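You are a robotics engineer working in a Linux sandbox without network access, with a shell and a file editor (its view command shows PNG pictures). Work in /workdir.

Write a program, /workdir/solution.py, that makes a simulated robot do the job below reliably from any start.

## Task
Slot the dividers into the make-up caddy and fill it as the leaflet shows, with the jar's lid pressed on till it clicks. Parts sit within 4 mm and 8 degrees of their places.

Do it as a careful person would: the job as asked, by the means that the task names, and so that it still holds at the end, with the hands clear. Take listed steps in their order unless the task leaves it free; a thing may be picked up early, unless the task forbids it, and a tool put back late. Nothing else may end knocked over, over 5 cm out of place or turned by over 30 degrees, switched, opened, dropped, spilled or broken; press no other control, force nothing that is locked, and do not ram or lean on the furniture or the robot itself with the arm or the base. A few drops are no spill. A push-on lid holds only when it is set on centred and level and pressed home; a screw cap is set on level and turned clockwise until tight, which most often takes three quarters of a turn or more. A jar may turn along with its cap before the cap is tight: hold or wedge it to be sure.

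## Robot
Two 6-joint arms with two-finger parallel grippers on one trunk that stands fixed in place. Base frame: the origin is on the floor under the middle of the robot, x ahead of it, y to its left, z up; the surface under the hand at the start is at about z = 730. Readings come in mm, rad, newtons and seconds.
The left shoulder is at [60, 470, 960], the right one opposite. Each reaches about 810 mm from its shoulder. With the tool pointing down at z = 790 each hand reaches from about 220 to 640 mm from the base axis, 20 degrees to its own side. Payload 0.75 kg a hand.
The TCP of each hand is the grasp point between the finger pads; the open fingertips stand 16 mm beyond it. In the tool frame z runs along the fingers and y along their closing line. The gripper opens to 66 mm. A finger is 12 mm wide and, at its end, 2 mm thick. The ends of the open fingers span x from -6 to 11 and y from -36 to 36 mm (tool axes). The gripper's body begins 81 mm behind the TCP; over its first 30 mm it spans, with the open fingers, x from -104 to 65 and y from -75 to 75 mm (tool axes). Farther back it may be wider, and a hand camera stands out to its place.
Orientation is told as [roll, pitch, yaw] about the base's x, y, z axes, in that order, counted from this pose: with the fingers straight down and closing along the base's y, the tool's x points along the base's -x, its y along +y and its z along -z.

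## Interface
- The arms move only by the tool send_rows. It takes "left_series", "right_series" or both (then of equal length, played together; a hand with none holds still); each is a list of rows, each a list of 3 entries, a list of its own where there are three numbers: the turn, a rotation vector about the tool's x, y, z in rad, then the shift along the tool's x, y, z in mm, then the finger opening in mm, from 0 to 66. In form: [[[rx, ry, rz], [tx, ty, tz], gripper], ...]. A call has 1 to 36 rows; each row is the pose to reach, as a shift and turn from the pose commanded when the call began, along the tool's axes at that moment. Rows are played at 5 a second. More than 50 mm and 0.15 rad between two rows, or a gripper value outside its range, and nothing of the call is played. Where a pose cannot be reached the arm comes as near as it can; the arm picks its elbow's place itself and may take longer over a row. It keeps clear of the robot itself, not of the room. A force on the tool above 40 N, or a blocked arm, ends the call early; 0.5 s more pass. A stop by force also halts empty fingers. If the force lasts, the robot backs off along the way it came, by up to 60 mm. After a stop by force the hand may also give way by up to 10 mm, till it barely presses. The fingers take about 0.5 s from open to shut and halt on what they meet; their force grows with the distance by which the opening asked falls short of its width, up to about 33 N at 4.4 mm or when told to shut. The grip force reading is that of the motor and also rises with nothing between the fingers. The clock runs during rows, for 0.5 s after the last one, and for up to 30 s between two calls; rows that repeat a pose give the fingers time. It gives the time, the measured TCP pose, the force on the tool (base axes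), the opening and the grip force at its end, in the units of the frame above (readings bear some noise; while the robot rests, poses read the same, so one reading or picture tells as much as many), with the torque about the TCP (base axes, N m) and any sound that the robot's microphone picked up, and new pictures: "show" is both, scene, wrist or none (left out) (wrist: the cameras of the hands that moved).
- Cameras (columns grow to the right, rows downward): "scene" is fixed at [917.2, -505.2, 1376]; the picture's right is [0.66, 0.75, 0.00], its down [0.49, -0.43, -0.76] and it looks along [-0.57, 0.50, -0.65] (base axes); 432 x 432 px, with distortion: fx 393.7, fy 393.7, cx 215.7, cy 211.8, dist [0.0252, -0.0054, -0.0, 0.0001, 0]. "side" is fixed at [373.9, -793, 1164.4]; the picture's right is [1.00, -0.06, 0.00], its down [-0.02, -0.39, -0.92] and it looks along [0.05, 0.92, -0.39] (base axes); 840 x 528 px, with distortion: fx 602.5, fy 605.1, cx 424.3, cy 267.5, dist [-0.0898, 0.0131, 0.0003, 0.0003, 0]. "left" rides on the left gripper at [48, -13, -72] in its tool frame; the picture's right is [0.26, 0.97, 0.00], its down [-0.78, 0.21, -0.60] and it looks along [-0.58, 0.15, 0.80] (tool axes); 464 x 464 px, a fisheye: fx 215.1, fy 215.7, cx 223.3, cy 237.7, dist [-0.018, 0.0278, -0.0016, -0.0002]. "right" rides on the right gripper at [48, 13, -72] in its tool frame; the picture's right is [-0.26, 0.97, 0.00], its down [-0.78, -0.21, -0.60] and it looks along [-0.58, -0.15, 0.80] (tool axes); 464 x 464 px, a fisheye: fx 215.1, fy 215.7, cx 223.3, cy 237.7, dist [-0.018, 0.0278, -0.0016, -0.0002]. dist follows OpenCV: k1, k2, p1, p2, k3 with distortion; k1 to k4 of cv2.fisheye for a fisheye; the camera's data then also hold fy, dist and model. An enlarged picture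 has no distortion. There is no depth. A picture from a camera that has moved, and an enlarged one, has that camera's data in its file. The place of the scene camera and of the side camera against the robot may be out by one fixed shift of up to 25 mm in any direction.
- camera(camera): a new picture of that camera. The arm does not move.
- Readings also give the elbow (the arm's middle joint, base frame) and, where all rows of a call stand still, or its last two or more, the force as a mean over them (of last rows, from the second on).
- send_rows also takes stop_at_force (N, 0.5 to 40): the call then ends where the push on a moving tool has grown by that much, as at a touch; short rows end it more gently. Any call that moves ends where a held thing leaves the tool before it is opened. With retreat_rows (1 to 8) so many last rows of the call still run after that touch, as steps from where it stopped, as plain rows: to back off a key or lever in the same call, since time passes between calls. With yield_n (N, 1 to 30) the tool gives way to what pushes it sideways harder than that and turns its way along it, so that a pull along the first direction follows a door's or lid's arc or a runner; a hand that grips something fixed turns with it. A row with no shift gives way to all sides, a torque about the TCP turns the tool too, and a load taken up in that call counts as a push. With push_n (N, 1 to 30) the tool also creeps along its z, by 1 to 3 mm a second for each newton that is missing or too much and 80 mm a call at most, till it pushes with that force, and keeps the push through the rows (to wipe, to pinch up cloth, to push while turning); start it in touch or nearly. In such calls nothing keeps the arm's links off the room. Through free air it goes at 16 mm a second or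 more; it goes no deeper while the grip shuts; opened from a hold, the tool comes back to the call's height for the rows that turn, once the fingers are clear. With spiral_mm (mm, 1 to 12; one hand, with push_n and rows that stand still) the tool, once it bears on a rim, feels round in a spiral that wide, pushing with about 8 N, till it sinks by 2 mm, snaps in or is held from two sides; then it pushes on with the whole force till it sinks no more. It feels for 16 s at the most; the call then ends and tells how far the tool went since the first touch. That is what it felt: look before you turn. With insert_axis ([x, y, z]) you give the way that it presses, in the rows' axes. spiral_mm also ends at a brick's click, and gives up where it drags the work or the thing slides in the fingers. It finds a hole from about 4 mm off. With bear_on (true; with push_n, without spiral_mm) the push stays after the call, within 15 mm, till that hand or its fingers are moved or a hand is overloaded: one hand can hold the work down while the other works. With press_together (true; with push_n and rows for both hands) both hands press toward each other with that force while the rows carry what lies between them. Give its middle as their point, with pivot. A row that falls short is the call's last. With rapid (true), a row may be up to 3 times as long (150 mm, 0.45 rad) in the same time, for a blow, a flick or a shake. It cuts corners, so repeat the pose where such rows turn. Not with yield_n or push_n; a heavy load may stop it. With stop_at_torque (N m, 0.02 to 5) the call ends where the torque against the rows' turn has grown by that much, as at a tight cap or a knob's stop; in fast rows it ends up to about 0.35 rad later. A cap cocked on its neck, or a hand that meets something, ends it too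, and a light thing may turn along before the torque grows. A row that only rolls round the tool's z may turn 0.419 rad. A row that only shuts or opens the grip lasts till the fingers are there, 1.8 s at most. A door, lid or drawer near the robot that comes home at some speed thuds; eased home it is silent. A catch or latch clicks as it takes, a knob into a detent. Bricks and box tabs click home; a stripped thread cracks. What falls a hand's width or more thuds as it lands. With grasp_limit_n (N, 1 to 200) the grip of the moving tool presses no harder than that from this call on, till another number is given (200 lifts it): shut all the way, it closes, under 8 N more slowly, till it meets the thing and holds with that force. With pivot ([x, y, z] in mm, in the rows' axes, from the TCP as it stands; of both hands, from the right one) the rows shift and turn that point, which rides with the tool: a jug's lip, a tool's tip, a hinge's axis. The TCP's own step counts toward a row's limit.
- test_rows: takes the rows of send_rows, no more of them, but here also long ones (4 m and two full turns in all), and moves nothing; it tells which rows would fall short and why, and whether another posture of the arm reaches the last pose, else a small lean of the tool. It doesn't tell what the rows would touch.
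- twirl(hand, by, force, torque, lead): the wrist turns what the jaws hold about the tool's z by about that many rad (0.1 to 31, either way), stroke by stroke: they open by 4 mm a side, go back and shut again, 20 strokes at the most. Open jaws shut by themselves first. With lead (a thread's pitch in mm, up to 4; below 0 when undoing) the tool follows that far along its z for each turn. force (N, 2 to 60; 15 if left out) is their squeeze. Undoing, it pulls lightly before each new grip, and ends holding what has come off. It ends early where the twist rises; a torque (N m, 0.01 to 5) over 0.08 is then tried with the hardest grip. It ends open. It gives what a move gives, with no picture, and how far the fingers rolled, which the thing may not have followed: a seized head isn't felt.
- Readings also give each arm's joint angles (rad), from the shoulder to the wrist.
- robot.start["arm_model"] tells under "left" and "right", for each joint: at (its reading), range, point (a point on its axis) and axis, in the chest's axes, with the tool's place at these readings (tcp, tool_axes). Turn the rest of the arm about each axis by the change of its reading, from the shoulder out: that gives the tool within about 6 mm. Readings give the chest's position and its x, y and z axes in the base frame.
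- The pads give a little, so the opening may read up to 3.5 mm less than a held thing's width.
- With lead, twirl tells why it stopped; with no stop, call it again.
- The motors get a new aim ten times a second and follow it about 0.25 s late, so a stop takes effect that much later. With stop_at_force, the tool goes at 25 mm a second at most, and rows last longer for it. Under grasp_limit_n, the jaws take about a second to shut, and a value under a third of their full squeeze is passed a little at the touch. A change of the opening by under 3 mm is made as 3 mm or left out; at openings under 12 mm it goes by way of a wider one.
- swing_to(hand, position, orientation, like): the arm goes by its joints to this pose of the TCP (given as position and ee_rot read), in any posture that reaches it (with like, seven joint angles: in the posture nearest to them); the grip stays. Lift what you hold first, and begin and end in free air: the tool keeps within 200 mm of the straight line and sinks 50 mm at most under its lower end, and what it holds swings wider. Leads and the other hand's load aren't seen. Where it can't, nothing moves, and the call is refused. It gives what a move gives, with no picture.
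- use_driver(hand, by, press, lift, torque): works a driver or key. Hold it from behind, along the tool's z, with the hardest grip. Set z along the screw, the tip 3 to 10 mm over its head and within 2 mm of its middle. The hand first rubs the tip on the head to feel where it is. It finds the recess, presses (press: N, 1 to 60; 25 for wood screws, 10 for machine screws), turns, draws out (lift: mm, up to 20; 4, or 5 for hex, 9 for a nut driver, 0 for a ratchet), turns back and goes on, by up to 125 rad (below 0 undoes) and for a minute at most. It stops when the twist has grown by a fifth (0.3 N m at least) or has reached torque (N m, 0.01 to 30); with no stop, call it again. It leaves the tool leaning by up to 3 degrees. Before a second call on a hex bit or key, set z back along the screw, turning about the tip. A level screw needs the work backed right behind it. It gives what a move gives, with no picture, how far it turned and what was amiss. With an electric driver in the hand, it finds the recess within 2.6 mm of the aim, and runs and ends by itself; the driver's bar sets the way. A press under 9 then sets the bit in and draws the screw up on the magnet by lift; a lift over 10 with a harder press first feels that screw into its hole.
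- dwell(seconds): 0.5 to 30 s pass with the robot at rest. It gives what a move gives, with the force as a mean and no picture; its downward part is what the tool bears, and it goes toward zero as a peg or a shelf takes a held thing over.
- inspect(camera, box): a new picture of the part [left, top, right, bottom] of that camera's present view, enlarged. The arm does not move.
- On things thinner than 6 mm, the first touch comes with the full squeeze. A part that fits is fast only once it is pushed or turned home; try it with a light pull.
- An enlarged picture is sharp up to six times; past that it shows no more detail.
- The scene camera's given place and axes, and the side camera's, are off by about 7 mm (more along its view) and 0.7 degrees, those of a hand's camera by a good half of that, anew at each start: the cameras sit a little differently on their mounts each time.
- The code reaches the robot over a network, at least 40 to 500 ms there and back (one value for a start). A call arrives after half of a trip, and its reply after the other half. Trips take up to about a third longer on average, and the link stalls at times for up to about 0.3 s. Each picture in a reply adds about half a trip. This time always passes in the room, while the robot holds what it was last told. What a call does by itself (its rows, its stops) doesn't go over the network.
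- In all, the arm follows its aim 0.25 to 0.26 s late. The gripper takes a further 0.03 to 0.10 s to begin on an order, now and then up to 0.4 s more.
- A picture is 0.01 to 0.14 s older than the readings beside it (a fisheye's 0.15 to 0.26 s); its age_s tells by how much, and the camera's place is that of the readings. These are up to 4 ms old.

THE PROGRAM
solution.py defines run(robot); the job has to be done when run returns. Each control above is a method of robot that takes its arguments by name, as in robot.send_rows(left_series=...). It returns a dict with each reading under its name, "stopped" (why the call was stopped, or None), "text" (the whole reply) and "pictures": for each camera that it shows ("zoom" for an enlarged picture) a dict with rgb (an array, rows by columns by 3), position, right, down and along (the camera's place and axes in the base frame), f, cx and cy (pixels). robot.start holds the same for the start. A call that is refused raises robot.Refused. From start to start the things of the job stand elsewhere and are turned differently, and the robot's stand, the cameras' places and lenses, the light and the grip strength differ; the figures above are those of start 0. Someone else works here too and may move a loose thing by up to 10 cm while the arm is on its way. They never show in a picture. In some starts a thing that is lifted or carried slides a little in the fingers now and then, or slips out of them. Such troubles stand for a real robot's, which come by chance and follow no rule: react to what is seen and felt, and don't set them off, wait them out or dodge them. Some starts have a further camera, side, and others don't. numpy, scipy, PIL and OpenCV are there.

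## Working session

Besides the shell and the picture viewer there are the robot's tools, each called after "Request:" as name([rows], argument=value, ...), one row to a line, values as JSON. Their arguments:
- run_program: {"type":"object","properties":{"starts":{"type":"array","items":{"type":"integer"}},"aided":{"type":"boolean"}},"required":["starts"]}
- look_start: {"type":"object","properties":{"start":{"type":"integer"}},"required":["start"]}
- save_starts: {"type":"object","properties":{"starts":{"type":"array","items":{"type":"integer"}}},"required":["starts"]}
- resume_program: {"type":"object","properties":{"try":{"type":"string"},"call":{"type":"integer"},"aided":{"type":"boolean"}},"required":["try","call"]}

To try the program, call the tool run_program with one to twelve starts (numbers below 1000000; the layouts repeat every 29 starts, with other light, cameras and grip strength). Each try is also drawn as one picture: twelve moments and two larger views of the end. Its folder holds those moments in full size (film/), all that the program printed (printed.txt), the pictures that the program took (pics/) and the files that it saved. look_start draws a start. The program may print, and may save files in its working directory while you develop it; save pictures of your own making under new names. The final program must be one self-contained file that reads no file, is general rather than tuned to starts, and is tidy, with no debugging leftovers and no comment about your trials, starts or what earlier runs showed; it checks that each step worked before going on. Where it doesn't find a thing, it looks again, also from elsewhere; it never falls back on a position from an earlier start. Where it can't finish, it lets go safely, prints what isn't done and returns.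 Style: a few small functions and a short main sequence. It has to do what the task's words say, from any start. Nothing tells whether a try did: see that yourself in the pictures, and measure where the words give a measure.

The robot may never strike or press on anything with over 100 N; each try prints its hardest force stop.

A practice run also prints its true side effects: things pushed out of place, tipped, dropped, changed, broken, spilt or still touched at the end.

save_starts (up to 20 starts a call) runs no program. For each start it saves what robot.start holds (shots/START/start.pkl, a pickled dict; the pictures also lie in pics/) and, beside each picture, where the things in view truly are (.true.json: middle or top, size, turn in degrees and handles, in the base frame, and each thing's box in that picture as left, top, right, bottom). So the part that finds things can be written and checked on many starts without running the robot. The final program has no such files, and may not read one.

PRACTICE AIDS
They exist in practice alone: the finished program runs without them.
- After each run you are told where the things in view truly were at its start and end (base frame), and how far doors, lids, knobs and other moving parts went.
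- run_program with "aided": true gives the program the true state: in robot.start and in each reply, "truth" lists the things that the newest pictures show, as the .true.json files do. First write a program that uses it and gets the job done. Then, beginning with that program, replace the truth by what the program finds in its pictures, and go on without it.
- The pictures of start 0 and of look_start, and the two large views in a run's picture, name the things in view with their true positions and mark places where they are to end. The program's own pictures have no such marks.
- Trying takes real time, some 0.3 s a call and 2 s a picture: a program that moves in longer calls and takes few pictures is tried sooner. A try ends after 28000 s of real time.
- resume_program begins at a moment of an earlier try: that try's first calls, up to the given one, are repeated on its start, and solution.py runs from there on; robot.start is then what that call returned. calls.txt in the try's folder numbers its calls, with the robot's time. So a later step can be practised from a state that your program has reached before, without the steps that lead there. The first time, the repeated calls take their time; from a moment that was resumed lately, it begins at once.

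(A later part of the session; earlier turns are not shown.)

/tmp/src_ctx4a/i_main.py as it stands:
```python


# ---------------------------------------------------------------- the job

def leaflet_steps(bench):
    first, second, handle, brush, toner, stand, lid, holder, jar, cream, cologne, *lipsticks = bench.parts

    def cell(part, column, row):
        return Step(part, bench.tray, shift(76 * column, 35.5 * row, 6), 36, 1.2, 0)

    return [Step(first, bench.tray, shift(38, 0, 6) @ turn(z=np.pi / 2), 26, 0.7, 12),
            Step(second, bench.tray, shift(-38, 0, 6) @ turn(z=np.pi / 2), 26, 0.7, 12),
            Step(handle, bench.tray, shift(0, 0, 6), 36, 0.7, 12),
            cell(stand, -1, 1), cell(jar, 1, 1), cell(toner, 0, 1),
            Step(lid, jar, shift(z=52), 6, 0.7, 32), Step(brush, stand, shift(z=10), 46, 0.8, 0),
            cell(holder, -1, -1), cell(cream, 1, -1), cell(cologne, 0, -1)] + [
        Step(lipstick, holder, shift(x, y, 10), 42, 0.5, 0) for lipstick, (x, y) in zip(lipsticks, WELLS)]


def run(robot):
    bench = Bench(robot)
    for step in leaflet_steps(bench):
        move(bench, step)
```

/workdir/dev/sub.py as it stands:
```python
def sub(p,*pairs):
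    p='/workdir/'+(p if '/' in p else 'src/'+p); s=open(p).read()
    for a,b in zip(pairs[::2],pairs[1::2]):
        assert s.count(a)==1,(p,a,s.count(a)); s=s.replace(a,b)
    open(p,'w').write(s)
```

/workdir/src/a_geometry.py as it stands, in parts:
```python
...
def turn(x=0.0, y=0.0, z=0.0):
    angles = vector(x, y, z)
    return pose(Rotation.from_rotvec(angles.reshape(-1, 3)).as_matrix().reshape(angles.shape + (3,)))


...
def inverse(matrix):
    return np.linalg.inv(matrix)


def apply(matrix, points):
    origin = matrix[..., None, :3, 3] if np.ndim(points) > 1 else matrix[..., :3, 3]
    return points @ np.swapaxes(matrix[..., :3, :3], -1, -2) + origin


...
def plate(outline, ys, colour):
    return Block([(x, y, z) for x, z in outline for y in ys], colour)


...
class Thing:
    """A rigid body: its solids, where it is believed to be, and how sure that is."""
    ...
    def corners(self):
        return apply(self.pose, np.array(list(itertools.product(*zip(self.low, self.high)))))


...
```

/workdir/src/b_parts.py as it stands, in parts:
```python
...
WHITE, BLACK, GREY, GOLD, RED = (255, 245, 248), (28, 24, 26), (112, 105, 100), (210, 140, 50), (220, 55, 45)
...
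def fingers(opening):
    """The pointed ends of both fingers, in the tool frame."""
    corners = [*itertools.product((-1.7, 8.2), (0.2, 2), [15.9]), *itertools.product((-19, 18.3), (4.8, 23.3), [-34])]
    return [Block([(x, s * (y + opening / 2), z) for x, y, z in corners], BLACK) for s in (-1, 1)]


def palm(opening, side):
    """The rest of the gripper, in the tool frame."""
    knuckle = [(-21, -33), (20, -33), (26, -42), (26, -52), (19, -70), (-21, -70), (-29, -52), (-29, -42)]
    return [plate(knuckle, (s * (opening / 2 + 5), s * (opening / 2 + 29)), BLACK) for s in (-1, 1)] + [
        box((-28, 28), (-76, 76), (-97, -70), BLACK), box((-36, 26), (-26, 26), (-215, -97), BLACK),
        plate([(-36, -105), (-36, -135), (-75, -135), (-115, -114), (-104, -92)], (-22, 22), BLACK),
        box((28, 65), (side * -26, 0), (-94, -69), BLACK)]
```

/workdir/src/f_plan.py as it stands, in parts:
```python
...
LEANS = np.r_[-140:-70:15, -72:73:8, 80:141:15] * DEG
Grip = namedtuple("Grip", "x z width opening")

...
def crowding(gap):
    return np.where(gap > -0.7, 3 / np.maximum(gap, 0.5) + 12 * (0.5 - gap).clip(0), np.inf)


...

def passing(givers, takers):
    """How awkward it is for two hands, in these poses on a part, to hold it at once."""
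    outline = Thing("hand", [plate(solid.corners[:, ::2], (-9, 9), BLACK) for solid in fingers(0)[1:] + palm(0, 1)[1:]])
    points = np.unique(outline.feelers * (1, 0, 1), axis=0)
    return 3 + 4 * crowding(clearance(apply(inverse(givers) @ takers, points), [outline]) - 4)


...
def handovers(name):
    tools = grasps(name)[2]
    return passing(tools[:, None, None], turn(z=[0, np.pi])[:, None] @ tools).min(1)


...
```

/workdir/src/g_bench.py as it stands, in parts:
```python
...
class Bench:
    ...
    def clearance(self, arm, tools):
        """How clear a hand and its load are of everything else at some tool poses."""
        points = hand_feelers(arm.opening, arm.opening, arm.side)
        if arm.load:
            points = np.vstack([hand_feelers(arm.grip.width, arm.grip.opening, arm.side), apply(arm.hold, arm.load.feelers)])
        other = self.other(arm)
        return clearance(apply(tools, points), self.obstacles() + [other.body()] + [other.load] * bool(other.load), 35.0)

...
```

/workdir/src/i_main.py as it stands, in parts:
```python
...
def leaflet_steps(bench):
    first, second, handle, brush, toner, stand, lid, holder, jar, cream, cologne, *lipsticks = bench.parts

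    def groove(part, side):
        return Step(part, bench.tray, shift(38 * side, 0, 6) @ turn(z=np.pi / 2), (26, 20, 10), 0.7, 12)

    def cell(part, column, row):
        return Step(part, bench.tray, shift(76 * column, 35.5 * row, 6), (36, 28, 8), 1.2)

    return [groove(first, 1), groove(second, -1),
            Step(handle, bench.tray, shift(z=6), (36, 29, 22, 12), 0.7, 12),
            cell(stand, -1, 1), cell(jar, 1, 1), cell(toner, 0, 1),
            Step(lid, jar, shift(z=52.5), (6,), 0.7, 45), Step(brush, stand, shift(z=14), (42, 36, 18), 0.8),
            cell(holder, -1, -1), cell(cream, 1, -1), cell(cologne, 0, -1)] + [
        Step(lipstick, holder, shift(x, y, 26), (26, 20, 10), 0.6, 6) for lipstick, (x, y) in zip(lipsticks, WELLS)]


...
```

```bash
cd /workdir/dev && free -m && cat > /tmp/mem.py <<'E'
import resource,sys,runpy,os
sys.path.insert(0,'/workdir/dev'); os.chdir('/workdir/dev')
sys.argv=sys.argv[1:]
try: runpy.run_path(sys.argv[0],run_name='__main__')
finally: print('peak MB',resource.getrusage(resource.RUSAGE_SELF).ru_maxrss/1024)
E
(python /tmp/mem.py t21.py 0 8 7 13 & ORDER=012543678 9abcde python /tmp/mem.py t21.py 0 2>/dev/null; ORDER=0125436789abcde python /tmp/mem.py t21.py 0 8 7 13 > /tmp/o2.txt; wait; cat /tmp/o2.txt)
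```

```text
               total        used        free      shared  buff/cache   available
Mem:            3984         335        3442          13         433        3649
Swap:              0           0           0
0 7s sum 56 han l1:24(6) | cot r0:-24(10)<8> | blu r1:-56(7)~l0:72(6)
8 5s sum 52 gol^l0:32 | cot r0:-24(9)<7>
7 7s sum 83 gol^l3:-80(6)~r0:16 | sho l3:-16(8)~r0:40 | sho l2:24(11)<5> | han l1:24(7)~r0:56 | ton r1:110(9)~l0:64(4) | hol l0:64(8)<6> | gol r1:32(8)_l0:32
13 9s sum 155 gol^r0:40 | gol^r0:8 | sho l3:-16(7)~r1:32 | sho l3:0(7)~r0:48 | han l2:-40(6)<4> | hol l0:-24(8)<6> | gol FAIL
peak MB 371.4453125
0 4s sum 51 han l1:24(6) | blu r1:-56(7)~l0:72(6)
8 4s sum 46 gol^l0:32
7 7s sum 83 gol^l3:-80(6)~r0:16 | sho l3:-16(8)~r0:32 | sho l2:24(11)<5> | han l1:24(7)~r0:56 | ton r1:110(9)~l2:110(6)~r0:40 | hol l0:64(8)<6> | gol r1:32(8)_l0:32
13 9s sum 156 gol^r0:40 | gol^r0:8 | sho l3:-16(7)~r0:24 | sho l3:0(7)~r0:48 | han l2:-40(6)<4> | hol l0:-24(8)<6> | gol FAIL
peak MB 376.9609375
```

```bash
cd /workdir/dev && python - <<'E'
from sub import sub
sub('i_main.py',"cell(stand, -1, 1), cell(jar, 1, 1), cell(toner, 0, 1),","cell(toner, 0, 1), cell(jar, 1, 1), cell(stand, -1, 1),")
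sub('f_plan.py','''def passing(givers, takers):
    """How awkward it is for two hands, in these poses on a part, to hold it at once."""
    outline = Thing("hand", [plate(solid.corners[:, ::2], (-9, 9), BLACK) for solid in fingers(0)[1:] + palm(0, 1)[1:]])
    points = np.unique(outline.feelers * (1, 0, 1), axis=0)
    return 3 + 4 * crowding(clearance(apply(inverse(givers) @ takers, points), [outline]) - 4)
''','''def passing(giver, takers):
    """How awkward it is for two hands, in these poses on a part, to hold it at once."""
    points = np.unique(PROFILE.feelers * (1, 0, 1), axis=0)
    return 3 + 4 * crowding(clearance(apply(inverse(giver) @ takers, points), [PROFILE]) - 4)
''','''    return passing(tools[:, None, None], turn(z=[0, np.pi])[:, None] @ tools).min(1)
''','''    return np.array([passing(tool, turn(z=[0, np.pi])[:, None] @ tools).min(0) for tool in tools])
''','''Grip = namedtuple(''','''PROFILE = Thing("hand", [plate(solid.corners[:, ::2], (-9, 9), BLACK) for solid in fingers(0)[1:] + palm(0, 1)[1:]])
Grip = namedtuple(''')
E
python /tmp/mem.py t21.py 7 13; cd /workdir; dev/build.sh dev; cp -r src /tmp/src_r12
```

```text
7 9s sum 83 gol^l3:-80(6)~r0:16 | sho l3:-16(8)~r0:32 | sho l2:24(11)<5> | han l1:24(7)~r0:56 | ton r1:110(9)~l0:64 | hol l0:64(8)<6> | gol r1:32(8)_l0:32
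13 9s sum 156 gol^r0:40 | gol^r0:8 | sho l3:-16(7)~r1:40 | sho l3:0(7)~r2:56(9)~l0:48(5) | han l2:-40(6)<4> | hol l0:-24(8)<6> | gol FAIL
peak MB 135.98046875
```

Request:
run_program(starts=[0,1,2,3,4,5,6,7,11,17,20,22], aided=true)

```text
start 0: the program ran to its end; ended at 1140 s after 594 calls; force stops 0; side effects: none; picture: runs/013_start0/film.png
truly, at the start (base frame, mm): short divider middle [482.0, 302.0, 758.0], turned -3.0 degrees; short divider middle [480.0, 252.0, 758.0], turned -3.0 degrees; handle divider middle [485.0, 352.0, 788.0], turned -3.0 degrees; lipstick holder middle [351.0, 246.0, 766.0], turned -2.0 degrees; gold lipstick middle [374.0, 184.0, 775.0], turned 72.0 degrees; gold lipstick middle [579.0, 187.0, 775.0], turned -180.0 degrees; gold lipstick middle [324.0, -125.0, 775.0], turned 179.0 degrees; gold lipstick middle [327.0, -23.0, 775.0], turned -175.0 degrees; brush stand middle [632.0, 291.0, 768.0], turned 116.0 degrees; blusher brush middle [569.0, -296.0, 807.0], turned -93.0 degrees; cotton pad jar middle [471.0, -146.0, 769.0], turned -93.0 degrees; toner bottle middle [571.0, -140.0, 799.0], turned -93.0 degrees; cologne bottle middle [486.0, -320.0, 782.0], turned 75.0 degrees; cold cream jar middle [386.0, -126.0, 769.0], turned 6.0 degrees; jar lid middle [466.0, -241.0, 753.0], turned -93.0 degrees; purple work board middle [469.0, 35.0, 752.0], turned -93.0 degrees
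truly, at the end (base frame, mm): short divider middle [518.0, 68.0, 764.0], turned -2.0 degrees; short divider middle [515.0, -8.0, 764.0], turned -2.0 degrees; handle divider middle [516.0, 30.0, 794.0], turned 88.0 degrees; lipstick holder middle [485.0, 107.0, 772.0], turned 87.0 degrees; gold lipstick middle [472.0, 122.0, 807.0], turned -2.0 degrees; gold lipstick middle [470.0, 94.0, 807.0], turned -129.0 degrees; gold lipstick middle [500.0, 121.0, 807.0], turned 158.0 degrees; gold lipstick middle [499.0, 92.0, 807.0], turned -159.0 degrees; brush stand middle [555.0, 105.0, 774.0], turned 34.0 degrees; blusher brush middle [554.0, 105.0, 827.0], turned -78.0 degrees; cotton pad jar middle [550.0, -47.0, 775.0], turned -16.0 degrees; toner bottle middle [554.0, 30.0, 805.0], turned -137.0 degrees; cologne bottle middle [480.0, 32.0, 788.0], turned 9.0 degrees; cold cream jar middle [479.0, -44.0, 775.0], turned 56.0 degrees; jar lid middle [550.0, -47.0, 812.0], turned 13.0 degrees
The caddy is complete.
calls 594 t 1140 cpu 164

start 1: the program ran to its end; ended at 1839 s after 832 calls; force stops 0; side effects: none; picture: runs/013_start1/film.png
truly, at the start (base frame, mm): short divider middle [446.0, 310.0, 758.0], turned -11.0 degrees; short divider middle [436.0, 261.0, 758.0], turned -11.0 degrees; handle divider middle [456.0, 359.0, 788.0], turned -11.0 degrees; lipstick holder middle [296.0, 264.0, 766.0], turned 126.0 degrees; gold lipstick middle [443.0, 211.0, 775.0], turned -74.0 degrees; gold lipstick middle [359.0, 165.0, 775.0], turned -178.0 degrees; gold lipstick middle [254.0, 23.0, 775.0], turned 48.0 degrees; gold lipstick middle [302.0, -64.0, 775.0], turned -19.0 degrees; brush stand middle [554.0, 212.0, 768.0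], turned -15.0 degrees; blusher brush middle [442.0, -294.0, 807.0], turned -101.0 degrees; cotton pad jar middle [253.0, -149.0, 769.0], turned -8.0 degrees; toner bottle middle [364.0, -120.0, 799.0], turned 134.0 degrees; cologne bottle middle [430.0, -355.0, 772.0], turned -5.0 degrees; cold cream jar middle [235.0, -67.0, 769.0], turned -31.0 degrees; jar lid middle [349.0, -224.0, 753.0], turned -101.0 degrees; caddy tray middle [437.0, 38.0, 756.0], turned -101.0 degrees
truly, at the end (base frame, mm): short divider middle [449.0, 71.0, 764.0], turned -12.0 degrees; short divider middle [432.0, -3.0, 764.0], turned -12.0 degrees; handle divider middle [441.0, 33.0, 794.0], turned 78.0 degrees; lipstick holder middle [424.0, 115.0, 772.0], turned 78.0 degrees; gold lipstick middle [414.0, 133.0, 807.0], turned -32.0 degrees; gold lipstick middle [408.0, 104.0, 807.0], turned -159.0 degrees; gold lipstick middle [436.0, 98.0, 807.0], turned 108.0 degrees; gold lipstick middle [442.0, 126.0, 807.0], turned -15.0 degrees; brush stand middle [491.0, 98.0, 774.0], turned -63.0 degrees; blusher brush middle [492.0, 99.0, 827.0], turned -130.0 degrees; cotton pad jar middle [456.0, -50.0, 775.0], turned -60.0 degrees; toner bottle middle [475.0, 26.0, 805.0], turned -158.0 degrees; cologne bottle middle [406.0, 41.0, 788.0], turned -62.0 degrees; cold cream jar middle [389.0, -33.0, 775.0], turned -165.0 degrees; jar lid middle [456.0, -50.0, 812.0], turned -168.0 degrees
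Setback: the handle divider does not go into its place
Setback: the brush stand is not where it was
Setback: the brush stand has not stayed in its place
The caddy is complete.
calls 832 t 1839 cpu 270

start 2: the program ran to its end; ended at 1417 s after 717 calls; force stops 1, the hardest at 40 N; side effects: none; picture: runs/013_start2/film.png
truly, at the start (base frame, mm): short divider middle [408.0, 347.0, 758.0], turned 8.0 degrees; short divider middle [416.0, 297.0, 758.0], turned 8.0 degrees; handle divider middle [401.0, 396.0, 788.0], turned 8.0 degrees; lipstick holder middle [300.0, 214.0, 766.0], turned -70.0 degrees; gold lipstick middle [368.0, 255.0, 775.0], turned 86.0 degrees; gold lipstick middle [295.0, 349.0, 775.0], turned -122.0 degrees; gold lipstick middle [306.0, -12.0, 775.0], turned 148.0 degrees; gold lipstick middle [396.0, -52.0, 775.0], turned 131.0 degrees; brush stand middle [609.0, 205.0, 764.0], turned -87.0 degrees; blusher brush middle [609.0, -223.0, 807.0], turned -82.0 degrees; cotton pad jar middle [508.0, -91.0, 769.0], turned 26.0 degrees; toner bottle middle [624.0, -122.0, 799.0], turned -179.0 degrees; cologne bottle middle [614.0, -284.0, 772.0], turned -3.0 degrees; cold cream jar middle [379.0, -150.0, 769.0], turned -109.0 degrees; jar lid middle [497.0, -189.0, 753.0], turned -82.0 degrees; caddy tray middle [492.0, 88.0, 756.0], turned -82.0 degrees
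truly, at the end (base frame, mm): short divider middle [487.0, 124.0, 764.0], turned 9.0 degrees; short divider middle [498.0, 49.0, 764.0], turned -171.0 degrees; handle divider middle [493.0, 87.0, 794.0], turned -81.0 degrees; lipstick holder middle [447.0, 155.0, 772.0], turned -81.0 degrees; gold lipstick middle [431.0, 166.0, 807.0], turned 3.0 degrees; gold lipstick middle [463.0, 142.0, 807.0], turned 178.0 degrees; gold lipstick middle [458.0, 171.0, 807.0], turned 160.0 degrees; gold lipstick middle [435.0, 139.0, 807.0], turned 178.0 degrees; brush stand middle [516.0, 167.0, 774.0], turned 172.0 degrees; blusher brush middle [515.0, 167.0, 827.0], turned 44.0 degrees; cotton pad jar middle [539.0, 18.0, 775.0], turned 17.0 degrees; toner bottle middle [530.0, 93.0, 805.0], turned -146.0 degrees; cologne bottle middle [457.0, 81.0, 788.0], turned 67.0 degrees; cold cream jar middle [471.0, 5.0, 775.0], turned -27.0 degrees; jar lid middle [539.0, 18.0, 812.0], turned -123.0 degrees
Setback: stopped in row 9 (right hand): the force on the tool passed its limit at 40 N (the readings are from after the stop) (hand on the other arm); the commanded pose is now the measured one
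The caddy is complete.
calls 717 t 1417 cpu 199

start 3: the program ran to its end; ended at 2351 s after 1178 calls; force stops 0; side effects: none; picture: runs/013_start3/film.png
truly, at the start (base frame, mm): short divider middle [338.0, 310.0, 758.0], turned 6.0 degrees; short divider middle [343.0, 261.0, 758.0], turned 6.0 degrees; handle divider middle [333.0, 360.0, 788.0], turned 6.0 degrees; lipstick holder middle [264.0, 192.0, 766.0], turned -165.0 degrees; gold lipstick middle [207.0, 286.0, 775.0], turned -129.0 degrees; gold lipstick middle [367.0, 198.0, 775.0], turned 100.0 degrees; gold lipstick middle [236.0, -126.0, 775.0], turned -87.0 degrees; gold lipstick middle [231.0, -185.0, 775.0], turned 68.0 degrees; brush stand middle [535.0, 86.0, 765.0], turned -3.0 degrees; blusher brush middle [513.0, -268.0, 807.0], turned -84.0 degrees; cotton pad jar middle [374.0, -137.0, 769.0], turned -1.0 degrees; toner bottle middle [639.0, -94.0, 756.0], turned -85.0 degrees; cologne bottle middle [395.0, -345.0, 776.0], turned 66.0 degrees; cold cream jar middle [253.0, 9.0, 769.0], turned -95.0 degrees; jar lid middle [403.0, -229.0, 753.0], turned -84.0 degrees; caddy tray middle [410.0, 48.0, 756.0], turned -84.0 degrees
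truly, at the end (base frame, mm): short divider middle [404.0, 89.0, 764.0], turned 6.0 degrees; short divider middle [412.0, 13.0, 764.0], turned 6.0 degrees; handle divider middle [407.0, 51.0, 794.0], turned -84.0 degrees; lipstick holder middle [364.0, 122.0, 772.0], turned -174.0 degrees; gold lipstick middle [207.0, 286.0, 775.0], turned -129.0 degrees; gold lipstick middle [283.0, -124.0, 775.0], turned 104.0 degrees; gold lipstick middle [277.0, -266.0, 775.0], turned -65.0 degrees; gold lipstick middle [265.0, 53.0, 775.0], turned 120.0 degrees; brush stand middle [435.0, 130.0, 774.0], turned -69.0 degrees; blusher brush middle [435.0, 130.0, 827.0], turned 37.0 degrees; cotton pad jar middle [452.0, -21.0, 775.0], turned 93.0 degrees; toner bottle middle [443.0, 55.0, 805.0], turned -85.0 degrees; cologne bottle middle [374.0, 48.0, 788.0], turned -179.0 degrees; cold cream jar middle [380.0, -28.0, 775.0], turned -55.0 degrees; jar lid middle [452.0, -21.0, 812.0], turned 9.0 degrees
Setback: the cold cream jar is not where it was
Setback: the cold cream jar is not where it was
Setback: the cold cream jar is not where it was
Setback: no hand can get at the gold lipstick
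Setback: no hand can get at the gold lipstick
Setback: no hand can get at the gold lipstick
Setback: no hand can get at the gold lipstick
Setback: no hand can get at the gold lipstick
Setback: no hand can get at the gold lipstick
Setback: no hand can get at the gold lipstick
Not done: gold lipstick, gold lipstick, gold lipstick, gold lipstick
calls 1178 t 2351 cpu 401

start 4: the program ran to its end; ended at 2315 s after 873 calls; force stops 1, the hardest at 40 N; side effects: none; picture: runs/013_start4/film.png
truly, at the start (base frame, mm): short divider middle [427.0, 435.0, 758.0], turned 3.0 degrees; short divider middle [430.0, 385.0, 758.0], turned 3.0 degrees; handle divider middle [424.0, 485.0, 788.0], turned 3.0 degrees; lipstick holder middle [597.0, 432.0, 764.0], turned 145.0 degrees; gold lipstick middle [282.0, 349.0, 775.0], turned 39.0 degrees; gold lipstick middle [277.0, 392.0, 775.0], turned -119.0 degrees; gold lipstick middle [396.0, 40.0, 775.0], turned 4.0 degrees; gold lipstick middle [312.0, 103.0, 775.0], turned -151.0 degrees; brush stand middle [538.0, 338.0, 768.0], turned -87.0 degrees; blusher brush middle [578.0, -150.0, 807.0], turned -87.0 degrees; cotton pad jar middle [492.0, -27.0, 769.0], turned 105.0 degrees; toner bottle middle [563.0, 4.0, 799.0], turned -87.0 degrees; cologne bottle middle [574.0, -246.0, 772.0], turned 178.0 degrees; cold cream jar middle [337.0, -60.0, 769.0], turned 128.0 degrees; jar lid middle [470.0, -107.0, 753.0], turned -87.0 degrees; purple work board middle [443.0, 167.0, 752.0], turned -87.0 degrees
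truly, at the end (base frame, mm): short divider middle [486.0, 206.0, 764.0], turned 4.0 degrees; short divider middle [491.0, 130.0, 764.0], turned 4.0 degrees; handle divider middle [489.0, 169.0, 794.0], turned -86.0 degrees; lipstick holder middle [598.0, 432.0, 764.0], turned 146.0 degrees; gold lipstick middle [282.0, 349.0, 775.0], turned 39.0 degrees; gold lipstick middle [277.0, 392.0, 775.0], turned -119.0 degrees; gold lipstick middle [396.0, 40.0, 775.0], turned 4.0 degrees; gold lipstick middle [312.0, 103.0, 775.0], turned -151.0 degrees; brush stand middle [519.0, 246.0, 774.0], turned -161.0 degrees; blusher brush middle [443.0, -60.0, 750.0], turned 54.0 degrees; cotton pad jar middle [528.0, 94.0, 775.0], turned 83.0 degrees; toner bottle middle [526.0, 171.0, 805.0], turned -46.0 degrees; cologne bottle middle [574.0, -246.0, 772.0], turned 178.0 degrees; cold cream jar middle [337.0, -60.0, 769.0], turned 128.0 degrees; jar lid middle [528.0, 94.0, 812.0], turned -114.0 degrees; purple work board middle [443.0, 167.0, 752.0], turned -87.0 degrees
Setback: stopped in row 9 (right hand): the force on the tool passed its limit at 40 N (the readings are from after the stop) (hand on the other arm); the commanded pose is now the measured one
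Setback: the blusher brush or its place is not to be seen
Setback: the blusher brush or its place is not to be seen
Setback: the blusher brush or its place is not to be seen
Setback: the blusher brush or its place is not to be seen
Setback: the blusher brush or its place is not to be seen
Setback: the blusher brush or its place is not to be seen
Setback: the blusher brush or its place is not to be seen
Setback: the blusher brush or its place is not to be seen
Setback: the blusher brush or its place is not to be seen
Not done: blusher brush, lipstick holder, cold cream jar, cologne bottle, gold lipstick, gold lipstick, gold lipstick, gold lipstick
calls 873 t 2315 cpu 347

start 5: the program ran to its end; ended at 1365 s after 695 calls; force stops 0; side effects: none; picture: runs/013_start5/film.png
truly, at the start (base frame, mm): short divider middle [425.0, 223.0, 758.0], turned -6.0 degrees; short divider middle [421.0, 173.0, 758.0], turned -6.0 degrees; handle divider middle [430.0, 272.0, 788.0], turned -6.0 degrees; lipstick holder middle [294.0, 115.0, 766.0], turned 52.0 degrees; gold lipstick middle [467.0, 101.0, 775.0], turned 85.0 degrees; gold lipstick middle [573.0, -43.0, 765.0], turned 154.0 degrees; gold lipstick middle [580.0, -201.0, 740.0], turned -95.0 degrees; gold lipstick middle [230.0, -175.0, 775.0], turned 54.0 degrees; brush stand middle [549.0, 176.0, 768.0], turned 135.0 degrees; blusher brush middle [482.0, -379.0, 807.0], turned -96.0 degrees; cotton pad jar middle [281.0, -115.0, 769.0], turned -69.0 degrees; toner bottle middle [528.0, -277.0, 799.0], turned 142.0 degrees; cologne bottle middle [296.0, -302.0, 782.0], turned 131.0 degrees; cold cream jar middle [302.0, -199.0, 769.0], turned 88.0 degrees; jar lid middle [382.0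, -319.0, 753.0], turned -96.0 degrees; caddy tray middle [444.0, -48.0, 756.0], turned -96.0 degrees
truly, at the end (base frame, mm): short divider middle [450.0, -13.0, 764.0], turned -6.0 degrees; short divider middle [443.0, -89.0, 764.0], turned -6.0 degrees; handle divider middle [447.0, -51.0, 794.0], turned -96.0 degrees; lipstick holder middle [420.0, 29.0, 772.0], turned 83.0 degrees; gold lipstick middle [433.0, 12.0, 807.0], turned 127.0 degrees; gold lipstick middle [404.0, 15.0, 807.0], turned 88.0 degrees; gold lipstick middle [437.0, 41.0, 807.0], turned -4.0 degrees; gold lipstick middle [407.0, 44.0, 807.0], turned 89.0 degrees; brush stand middle [491.0, 22.0, 774.0], turned 128.0 degrees; blusher brush middle [490.0, 22.0, 827.0], turned -21.0 degrees; cotton pad jar middle [476.0, -129.0, 775.0], turned -43.0 degrees; toner bottle middle [483.0, -54.0, 805.0], turned -169.0 degrees; cologne bottle middle [412.0, -46.0, 788.0], turned 178.0 degrees; cold cream jar middle [404.0, -123.0, 775.0], turned 97.0 degrees; jar lid middle [476.0, -129.0, 812.0], turned 168.0 degrees
Setback: the brush stand has not stayed in its place
Setback: the brush stand has not stayed in its place
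The caddy is complete.
calls 695 t 1365 cpu 225

start 6: the program ran to its end; ended at 1033 s after 583 calls; force stops 0; side effects: none; picture: runs/013_start6/film.png
truly, at the start (base frame, mm): short divider middle [424.0, 342.0, 758.0], turned 4.0 degrees; short divider middle [427.0, 293.0, 758.0], turned 4.0 degrees; handle divider middle [420.0, 392.0, 788.0], turned 4.0 degrees; lipstick holder middle [299.0, 319.0, 766.0], turned 29.0 degrees; gold lipstick middle [318.0, 188.0, 775.0], turned -10.0 degrees; gold lipstick middle [447.0, 234.0, 775.0], turned 148.0 degrees; gold lipstick middle [308.0, -70.0, 775.0], turned -37.0 degrees; gold lipstick middle [385.0, -73.0, 775.0], turned 55.0 degrees; brush stand middle [557.0, 306.0, 768.0], turned 83.0 degrees; blusher brush middle [581.0, -241.0, 807.0], turned -86.0 degrees; cotton pad jar middle [466.0, -104.0, 769.0], turned -86.0 degrees; toner bottle middle [565.0, -151.0, 799.0], turned 82.0 degrees; cologne bottle middle [596.0, -327.0, 772.0], turned -75.0 degrees; cold cream jar middle [379.0, -153.0, 769.0], turned 131.0 degrees; jar lid middle [472.0, -198.0, 753.0], turned -86.0 degrees; purple work board middle [443.0, 75.0, 752.0], turned -86.0 degrees
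truly, at the end (base frame, mm): short divider middle [485.0, 115.0, 764.0], turned 4.0 degrees; short divider middle [490.0, 39.0, 764.0], turned 4.0 degrees; handle divider middle [488.0, 77.0, 794.0], turned -86.0 degrees; lipstick holder middle [448.0, 149.0, 772.0], turned 93.0 degrees; gold lipstick middle [462.0, 165.0, 807.0], turned 27.0 degrees; gold lipstick middle [435.0, 135.0, 807.0], turned -147.0 degrees; gold lipstick middle [463.0, 136.0, 807.0], turned 18.0 degrees; gold lipstick middle [433.0, 163.0, 807.0], turned 77.0 degrees; brush stand middle [519.0, 158.0, 774.0], turned 39.0 degrees; blusher brush middle [519.0, 157.0, 827.0], turned 35.0 degrees; cotton pad jar middle [530.0, 3.0, 775.0], turned -111.0 degrees; toner bottle middle [525.0, 81.0, 805.0], turned 127.0 degrees; cologne bottle middle [453.0, 75.0, 788.0], turned 2.0 degrees; cold cream jar middle [458.0, -2.0, 775.0], turned 65.0 degrees; jar lid middle [530.0, 3.0, 812.0], turned -141.0 degrees
The caddy is complete.
calls 583 t 1033 cpu 151

start 7: the program ran to its end; ended at 1356 s after 655 calls; force stops 0; side effects: none; picture: runs/013_start7/film.png
truly, at the start (base frame, mm): short divider middle [537.0, 226.0, 758.0], turned -9.0 degrees; short divider middle [529.0, 177.0, 758.0], turned -9.0 degrees; handle divider middle [545.0, 275.0, 788.0], turned -9.0 degrees; lipstick holder middle [402.0, 192.0, 766.0], turned -35.0 degrees; gold lipstick middle [568.0, 359.0, 740.0], turned 167.0 degrees; gold lipstick middle [488.0, 123.0, 775.0], turned -170.0 degrees; gold lipstick middle [330.0, -131.0, 775.0], turned -173.0 degrees; gold lipstick middle [629.0, -141.0, 775.0], turned -7.0 degrees; brush stand middle [681.0, 131.0, 768.0],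 turned 12.0 degrees; blusher brush middle [557.0, -378.0, 807.0], turned -99.0 degrees; cotton pad jar middle [509.0, -221.0, 769.0], turned 171.0 degrees; toner bottle middle [687.0, -249.0, 756.0], turned 77.0 degrees; cologne bottle middle [563.0, -308.0, 782.0], turned -99.0 degrees; cold cream jar middle [328.0, -239.0, 769.0], turned -31.0 degrees; jar lid middle [461.0, -312.0, 753.0], turned -99.0 degrees; purple work board middle [495.0, -39.0, 752.0], turned -99.0 degrees
truly, at the end (base frame, mm): short divider middle [548.0, -8.0, 764.0], turned -9.0 degrees; short divider middle [535.0, -83.0, 764.0], turned 170.0 degrees; handle divider middle [542.0, -45.0, 794.0], turned -99.0 degrees; lipstick holder middle [518.0, 36.0, 772.0], turned 80.0 degrees; gold lipstick middle [568.0, 359.0, 740.0], turned 167.0 degrees; gold lipstick middle [488.0, 123.0, 775.0], turned -170.0 degrees; gold lipstick middle [330.0, -131.0, 775.0], turned -173.0 degrees; gold lipstick middle [629.0, -141.0, 775.0], turned -7.0 degrees; brush stand middle [588.0, 24.0, 774.0], turned -19.0 degrees; blusher brush middle [589.0, 24.0, 827.0], turned -144.0 degrees; cotton pad jar middle [565.0, -125.0, 775.0], turned -115.0 degrees; toner bottle middle [579.0, -52.0, 805.0], turned 153.0 degrees; cologne bottle middle [563.0, -308.0, 782.0], turned -99.0 degrees; cold cream jar middle [328.0, -239.0, 769.0], turned -31.0 degrees; jar lid middle [565.0, -125.0, 812.0], turned -19.0 degrees
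Setback: the cold cream jar is not where it was
Setback: the cold cream jar is not where it was
Setback: the cold cream jar is not where it was
Setback: the cold cream jar is not where it was
Setback: the cold cream jar is not where it was
Setback: the cold cream jar is not where it was
Setback: the cold cream jar is not where it was
Setback: the cold cream jar is not where it was
Setback: the cold cream jar is not where it was
Setback: the cold cream jar is not where it was
Not done: cold cream jar, cologne bottle, gold lipstick, gold lipstick, gold lipstick, gold lipstick
calls 655 t 1356 cpu 183

start 11: the program ran to its end; ended at 1206 s after 642 calls; force stops 0; side effects: none; picture: runs/013_start11/film.png
truly, at the start (base frame, mm): short divider middle [392.0, 195.0, 758.0], turned -6.0 degrees; short divider middle [387.0, 146.0, 758.0], turned -6.0 degrees; handle divider middle [397.0, 245.0, 788.0], turned -6.0 degrees; lipstick holder middle [255.0, 167.0, 766.0], turned -63.0 degrees; gold lipstick middle [309.0, 39.0, 775.0], turned 8.0 degrees; gold lipstick middle [335.0, 118.0, 775.0], turned -3.0 degrees; gold lipstick middle [515.0, -92.0, 775.0], turned 61.0 degrees; gold lipstick middle [221.0, -158.0, 775.0], turned 111.0 degrees; brush stand middle [530.0, 116.0, 768.0], turned -40.0 degrees; blusher brush middle [447.0, -406.0, 807.0], turned -96.0 degrees; cotton pad jar middle [331.0, -235.0, 769.0], turned 99.0 degrees; toner bottle middle [457.0, -252.0, 799.0], turned -96.0 degrees; cologne bottle middle [339.0, -459.0, 776.0], turned 121.0 degrees; cold cream jar middle [232.0, -250.0, 769.0], turned -116.0 degrees; jar lid middle [347.0, -346.0, 753.0], turned -96.0 degrees; caddy tray middle [410.0, -76.0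, 756.0], turned -96.0 degrees
truly, at the end (base frame, mm): short divider middle [416.0, -43.0, 764.0], turned -5.0 degrees; short divider middle [409.0, -118.0, 764.0], turned -5.0 degrees; handle divider middle [412.0, -81.0, 794.0], turned -95.0 degrees; lipstick holder middle [385.0, -3.0, 772.0], turned -4.0 degrees; gold lipstick middle [399.0, -19.0, 807.0], turned -15.0 degrees; gold lipstick middle [371.0, 13.0, 807.0], turned -65.0 degrees; gold lipstick middle [370.0, -16.0, 807.0], turned -28.0 degrees; gold lipstick middle [401.0, 10.0, 807.0], turned 125.0 degrees; brush stand middle [453.0, -8.0, 774.0], turned -102.0 degrees; blusher brush middle [453.0, -9.0, 827.0], turned -110.0 degrees; cotton pad jar middle [442.0, -159.0, 775.0], turned -18.0 degrees; toner bottle middle [449.0, -83.0, 805.0], turned -101.0 degrees; cologne bottle middle [377.0, -77.0, 788.0], turned 170.0 degrees; cold cream jar middle [368.0, -153.0, 775.0], turned -80.0 degrees; jar lid middle [442.0, -159.0, 812.0], turned -43.0 degrees
Setback: the jar lid is not where it was
The caddy is complete.
calls 642 t 1206 cpu 177

start 17: the program ran to its end; ended at 1242 s after 600 calls; force stops 0; side effects: none; picture: runs/013_start17/film.png
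truly, at the start (base frame, mm): short divider middle [334.0, 218.0, 758.0], turned 0.0 degrees; short divider middle [334.0, 168.0, 758.0], turned 0.0 degrees; handle divider middle [335.0, 268.0, 788.0], turned 0.0 degrees; lipstick holder middle [248.0, 104.0, 766.0], turned 139.0 degrees; gold lipstick middle [481.0, 16.0, 775.0], turned -46.0 degrees; gold lipstick middle [328.0, 125.0, 775.0], turned -46.0 degrees; gold lipstick middle [238.0, -168.0, 775.0], turned -28.0 degrees; gold lipstick middle [207.0, -112.0, 775.0], turned -1.0 degrees; brush stand middle [465.0, 184.0, 768.0], turned -70.0 degrees; blusher brush middle [445.0, -376.0, 807.0], turned -90.0 degrees; cotton pad jar middle [341.0, -230.0, 769.0], turned -90.0 degrees; toner bottle middle [441.0, -221.0, 799.0], turned -90.0 degrees; cologne bottle middle [241.0, -362.0, 782.0], turned 36.0 degrees; cold cream jar middle [260.0, -246.0, 769.0], turned -75.0 degrees; jar lid middle [340.0, -325.0, 753.0], turned -90.0 degrees; caddy tray middle [377.0, -50.0, 756.0], turned -90.0 degrees
truly, at the end (base frame, mm): short divider middle [379.0, -13.0, 764.0], turned 0.0 degrees; short divider middle [379.0, -89.0, 764.0], turned 0.0 degrees; handle divider middle [379.0, -51.0, 794.0], turned -90.0 degrees; lipstick holder middle [344.0, 25.0, 772.0], turned 0.0 degrees; gold lipstick middle [331.0, 39.0, 807.0], turned 3.0 degrees; gold lipstick middle [329.0, 11.0, 807.0], turned 29.0 degrees; gold lipstick middle [359.0, 39.0, 807.0], turned -96.0 degrees; gold lipstick middle [358.0, 10.0, 807.0], turned -168.0 degrees; brush stand middle [416.0, 25.0, 774.0], turned -102.0 degrees; blusher brush middle [415.0, 24.0, 827.0], turned -105.0 degrees; cotton pad jar middle [415.0, -129.0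, 775.0], turned -173.0 degrees; toner bottle middle [415.0, -50.0, 805.0], turned -86.0 degrees; cologne bottle middle [343.0, -51.0, 788.0], turned 39.0 degrees; cold cream jar middle [341.0, -127.0, 775.0], turned -46.0 degrees; jar lid middle [415.0, -129.0, 812.0], turned -80.0 degrees
The caddy is complete.
calls 600 t 1242 cpu 179

start 20: the program ran to its end; ended at 1383 s after 685 calls; force stops 0; side effects: none; picture: runs/013_start20/film.png
truly, at the start (base frame, mm): short divider middle [362.0, 315.0, 758.0], turned 3.0 degrees; short divider middle [365.0, 265.0, 758.0], turned 3.0 degrees; handle divider middle [360.0, 365.0, 788.0], turned 3.0 degrees; lipstick holder middle [351.0, 216.0, 766.0], turned 5.0 degrees; gold lipstick middle [473.0, 323.0, 775.0], turned 116.0 degrees; gold lipstick middle [525.0, 81.0, 775.0], turned 42.0 degrees; gold lipstick middle [472.0, -153.0, 775.0], turned 5.0 degrees; gold lipstick middle [257.0, -10.0, 775.0], turned 68.0 degrees; brush stand middle [519.0, 223.0, 768.0], turned -84.0 degrees; blusher brush middle [508.0, -271.0, 807.0], turned -87.0 degrees; cotton pad jar middle [404.0, -121.0, 769.0], turned -28.0 degrees; toner bottle middle [601.0, -34.0, 757.0], turned -81.0 degrees; cologne bottle middle [293.0, -238.0, 782.0], turned 159.0 degrees; cold cream jar middle [279.0, -74.0, 769.0], turned -81.0 degrees; jar lid middle [400.0, -227.0, 753.0], turned -87.0 degrees; caddy tray middle [421.0, 50.0, 756.0], turned -87.0 degrees
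truly, at the end (base frame, mm): short divider middle [420.0, 87.0, 764.0], turned 3.0 degrees; short divider middle [424.0, 11.0, 764.0], turned -177.0 degrees; handle divider middle [423.0, 49.0, 794.0], turned -87.0 degrees; lipstick holder middle [384.0, 122.0, 772.0], turned 92.0 degrees; gold lipstick middle [400.0, 108.0, 807.0], turned 156.0 degrees; gold lipstick middle [369.0, 136.0, 807.0], turned 66.0 degrees; gold lipstick middle [398.0, 137.0, 807.0], turned 61.0 degrees; gold lipstick middle [371.0, 107.0, 807.0], turned 151.0 degrees; brush stand middle [456.0, 127.0, 774.0], turned -154.0 degrees; blusher brush middle [455.0, 127.0, 827.0], turned -13.0 degrees; cotton pad jar middle [462.0, -26.0, 775.0], turned 59.0 degrees; toner bottle middle [457.0, 49.0, 805.0], turned -114.0 degrees; cologne bottle middle [386.0, 46.0, 788.0], turned 76.0 degrees; cold cream jar middle [391.0, -28.0, 775.0], turned -134.0 degrees; jar lid middle [462.0, -26.0, 812.0], turned -127.0 degrees
The caddy is complete.
calls 685 t 1383 cpu 184

start 22: the program ran to its end; ended at 1192 s after 622 calls; force stops 0; side effects: none; picture: runs/013_start22/film.png
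truly, at the start (base frame, mm): short divider middle [462.0, 264.0, 758.0], turned -4.0 degrees; short divider middle [459.0, 215.0, 758.0], turned -4.0 degrees; handle divider middle [465.0, 314.0, 788.0], turned -4.0 degrees; lipstick holder middle [340.0, 219.0, 766.0], turned 100.0 degrees; gold lipstick middle [387.0, 122.0, 775.0], turned -125.0 degrees; gold lipstick middle [433.0, 158.0, 775.0], turned -13.0 degrees; gold lipstick middle [293.0, -123.0, 775.0], turned -44.0 degrees; gold lipstick middle [304.0, -55.0, 775.0], turned -57.0 degrees; brush stand middle [595.0, 211.0, 768.0], turned -7.0 degrees; blusher brush middle [539.0, -335.0, 807.0], turned -94.0 degrees; cotton pad jar middle [475.0, -178.0, 769.0], turned 175.0 degrees; toner bottle middle [544.0, -180.0, 799.0], turned -94.0 degrees; cologne bottle middle [311.0, -301.0, 782.0], turned 35.0 degrees; cold cream jar middle [337.0, -197.0, 769.0], turned -94.0 degrees; jar lid middle [437.0, -278.0, 753.0], turned -94.0 degrees; purple work board middle [445.0, -3.0, 752.0], turned -94.0 degrees
truly, at the end (base frame, mm): short divider middle [494.0, 32.0, 764.0], turned -4.0 degrees; short divider middle [489.0, -44.0, 764.0], turned -4.0 degrees; handle divider middle [492.0, -6.0, 794.0], turned 86.0 degrees; lipstick holder middle [460.0, 73.0, 772.0], turned 175.0 degrees; gold lipstick middle [477.0, 87.0, 807.0], turned 167.0 degrees; gold lipstick middle [448.0, 89.0, 807.0], turned -71.0 degrees; gold lipstick middle [445.0, 60.0, 807.0], turned 33.0 degrees; gold lipstick middle [473.0, 58.0, 807.0], turned -27.0 degrees; brush stand middle [532.0, 70.0, 774.0], turned -76.0 degrees; blusher brush middle [531.0, 69.0, 827.0], turned -139.0 degrees; cotton pad jar middle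 [523.0, -84.0, 775.0], turned 135.0 degrees; toner bottle middle [528.0, -9.0, 805.0], turned -149.0 degrees; cologne bottle middle [455.0, -4.0, 788.0], turned -66.0 degrees; cold cream jar middle [450.0, -80.0, 775.0], turned -169.0 degrees; jar lid middle [523.0, -84.0, 812.0], turned -174.0 degrees
The caddy is complete.
calls 622 t 1192 cpu 162
```

```bash
cd /workdir; ls runs/013_start0 runs | head -70; du -sh runs; df -h /workdir | tail -1; head -c 600 runs/013_start0/printed.txt
```

```text
runs:
003_start0
004_start0
005_start0
006_start0
006_start17
006_start8
007_start12
007_start16
007_start18
007_start19
007_start20
007_start21
007_start24
007_start27
007_start3
007_start4
007_start7
007_start9
008_start0
008_start17
008_start8
009_start1
009_start17
009_start8
010_start0
010_start8
011_start1
011_start17
011_start22
011_start8
013_start0
013_start1
013_start11
013_start17
013_start2
013_start20
013_start22
013_start3
013_start4
013_start5
013_start6
013_start7

runs/013_start0:
calls.txt
film
film.png
log.txt
ov
pics
printed.txt
rec.pkl
solution.py
state101.pkl
state135.pkl
state176.pkl
state19.pkl
state207.pkl
state242.pkl
state271.pkl
state323.pkl
state354.pkl
state386.pkl
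state430.pkl
state469.pkl
state503.pkl
state539.pkl
state64.pkl
5.0G	runs
/dev/vda        252G  7.0G   75G   9% /
The caddy is complete.
calls 594 t 1140 cpu 164
```

View /workdir/runs/013_start0/film.png

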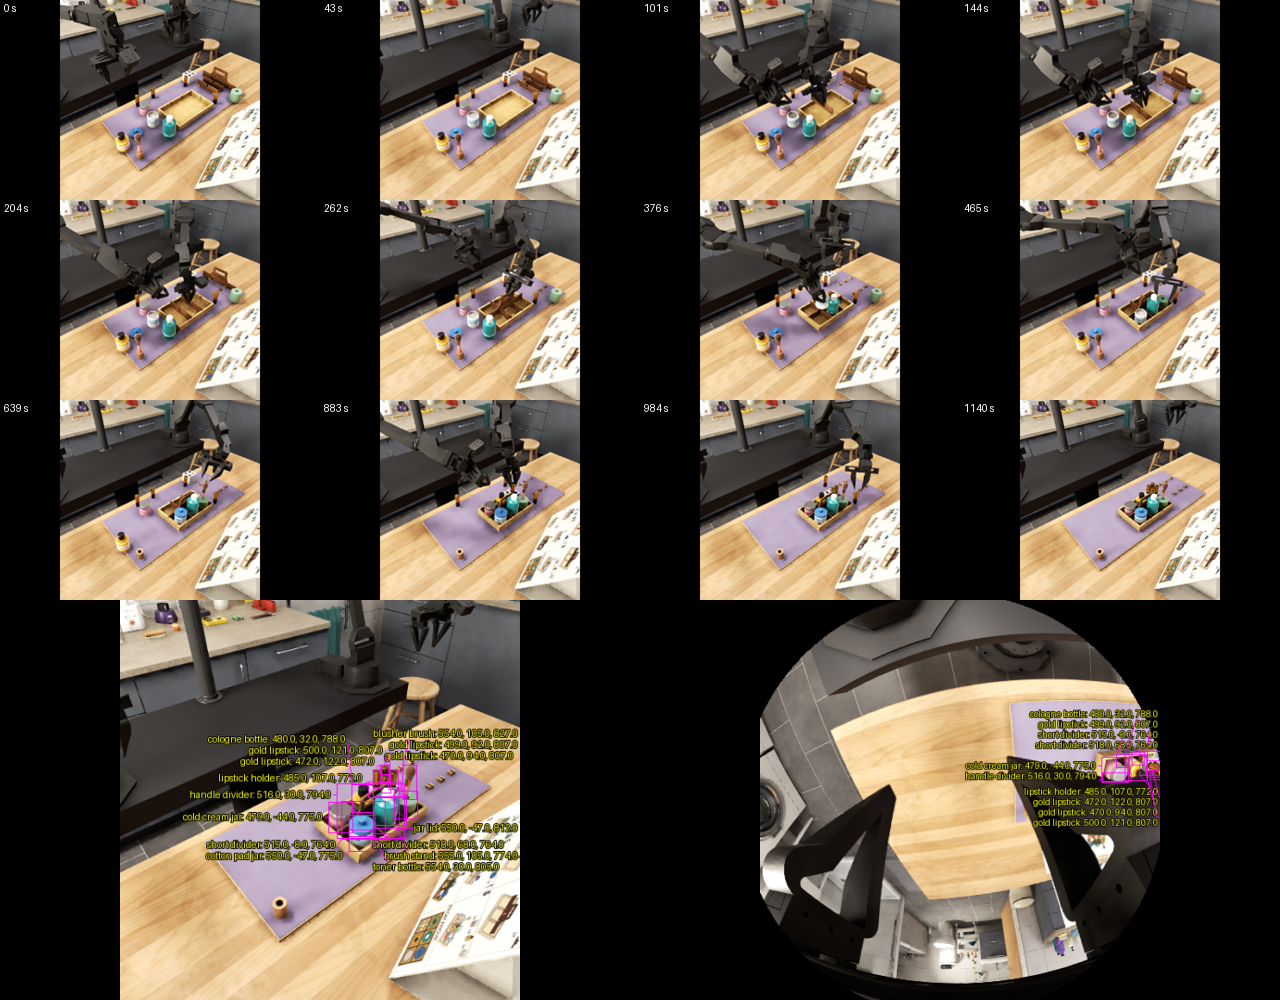

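```bash
cd /workdir/dev && cat replay.py && python - <<'E'
import pickle
f=open('/workdir/runs/013_start0/rec.pkl','rb'); R=[]
while True:
    try: n,k,d=pickle.load(f); d['pictures']=list(d['pictures']); R.append((n,k,d))
    except EOFError: break
print(len(R)); 
for t in R[-3][2]['truth'][:3]: print(t)
for i in (0,30,31,32,33,590,591,592,593): print(i,R[i][0],[t['name'][:6] for t in R[i][2].get('truth',[])])
E
```

```text
"""replay a recorded run through the current code as far as calls agree: from replay import *"""
from world import *
import pickle
def records(run):
    out=[]
    with open(f'/workdir/runs/{run}/rec.pkl','rb') as f:
        while True:
            try: out.append(pickle.load(f))
            except EOFError: return out
def unpack(r):
    r=dict(r); r['pictures']={k:{**p,'rgb':cv2.imdecode(p['png'],1)} for k,p in r['pictures'].items()}; return r
class Replay:
    class Refused(Exception): pass
    def __init__(s,run): s.R=records(run); s.start=unpack(s.R[0][2]); s.i=0
    def __getattr__(s,name):
        def call(**kw):
            s.i+=1; assert s.R[s.i][0]==name,(s.i,name,s.R[s.i][0]); return unpack(s.R[s.i][2])
        return call
time.sleep=lambda s:None
np.set_printoptions(precision=1, suppress=True, linewidth=220)
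595
{'name': 'short divider', 'centre': [518.0, 68.0, 764.0], 'size': [142.0, 5.0, 36.0], 'yaw': -2.0, 'tilt': 0, 'foot_top_z': [746.0, 782.0]}
{'name': 'short divider', 'centre': [515.0, -8.0, 764.0], 'size': [142.0, 5.0, 36.0], 'yaw': -2.0, 'tilt': 0, 'foot_top_z': [746.0, 782.0]}
{'name': 'handle divider', 'centre': [516.0, 30.0, 794.0], 'size': [230.0, 6.0, 96.0], 'yaw': 88.0, 'tilt': 0, 'foot_top_z': [746.0, 842.0]}
0 start ['short ', 'short ', 'handle', 'lipsti', 'gold l', 'gold l', 'gold l', 'gold l', 'brush ', 'blushe', 'cotton', 'toner ', 'cologn', 'cold c', 'jar li', 'purple']
30 camera ['short ', 'short ', 'handle', 'lipsti', 'gold l', 'gold l', 'gold l', 'gold l', 'brush ', 'blushe', 'cotton', 'toner ', 'cologn', 'cold c', 'jar li', 'caddy ']
31 camera ['short ', 'short ', 'handle', 'lipsti', 'gold l', 'gold l', 'gold l', 'gold l', 'brush ', 'blushe', 'cotton', 'toner ', 'cologn', 'cold c', 'jar li', 'caddy ']
32 inspect ['short ', 'short ', 'handle', 'lipsti', 'gold l', 'gold l', 'gold l', 'gold l', 'brush ', 'blushe', 'cotton', 'toner ', 'cologn', 'cold c', 'jar li', 'caddy ']
33 send_rows ['short ', 'short ', 'handle', 'lipsti', 'gold l', 'gold l', 'gold l', 'gold l', 'brush ', 'blushe', 'cotton', 'toner ', 'cologn', 'cold c', 'jar li', 'caddy ']
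590 send_rows ['short ', 'short ', 'handle', 'lipsti', 'gold l', 'gold l', 'gold l', 'gold l', 'brush ', 'blushe', 'cotton', 'toner ', 'cologn', 'cold c', 'jar li', 'caddy ']
591 camera ['short ', 'short ', 'handle', 'lipsti', 'gold l', 'gold l', 'gold l', 'gold l', 'brush ', 'blushe', 'cotton', 'toner ', 'cologn', 'cold c', 'jar li', 'caddy ']
592 send_rows ['short ', 'short ', 'handle', 'lipsti', 'gold l', 'gold l', 'gold l', 'gold l', 'brush ', 'blushe', 'cotton', 'toner ', 'cologn', 'cold c', 'jar li', 'purple']
593 camera ['short ', 'short ', 'handle', 'lipsti', 'gold l', 'gold l', 'gold l', 'gold l', 'brush ', 'blushe', 'cotton', 'toner ', 'cologn', 'cold c', 'jar li', 'purple']
```

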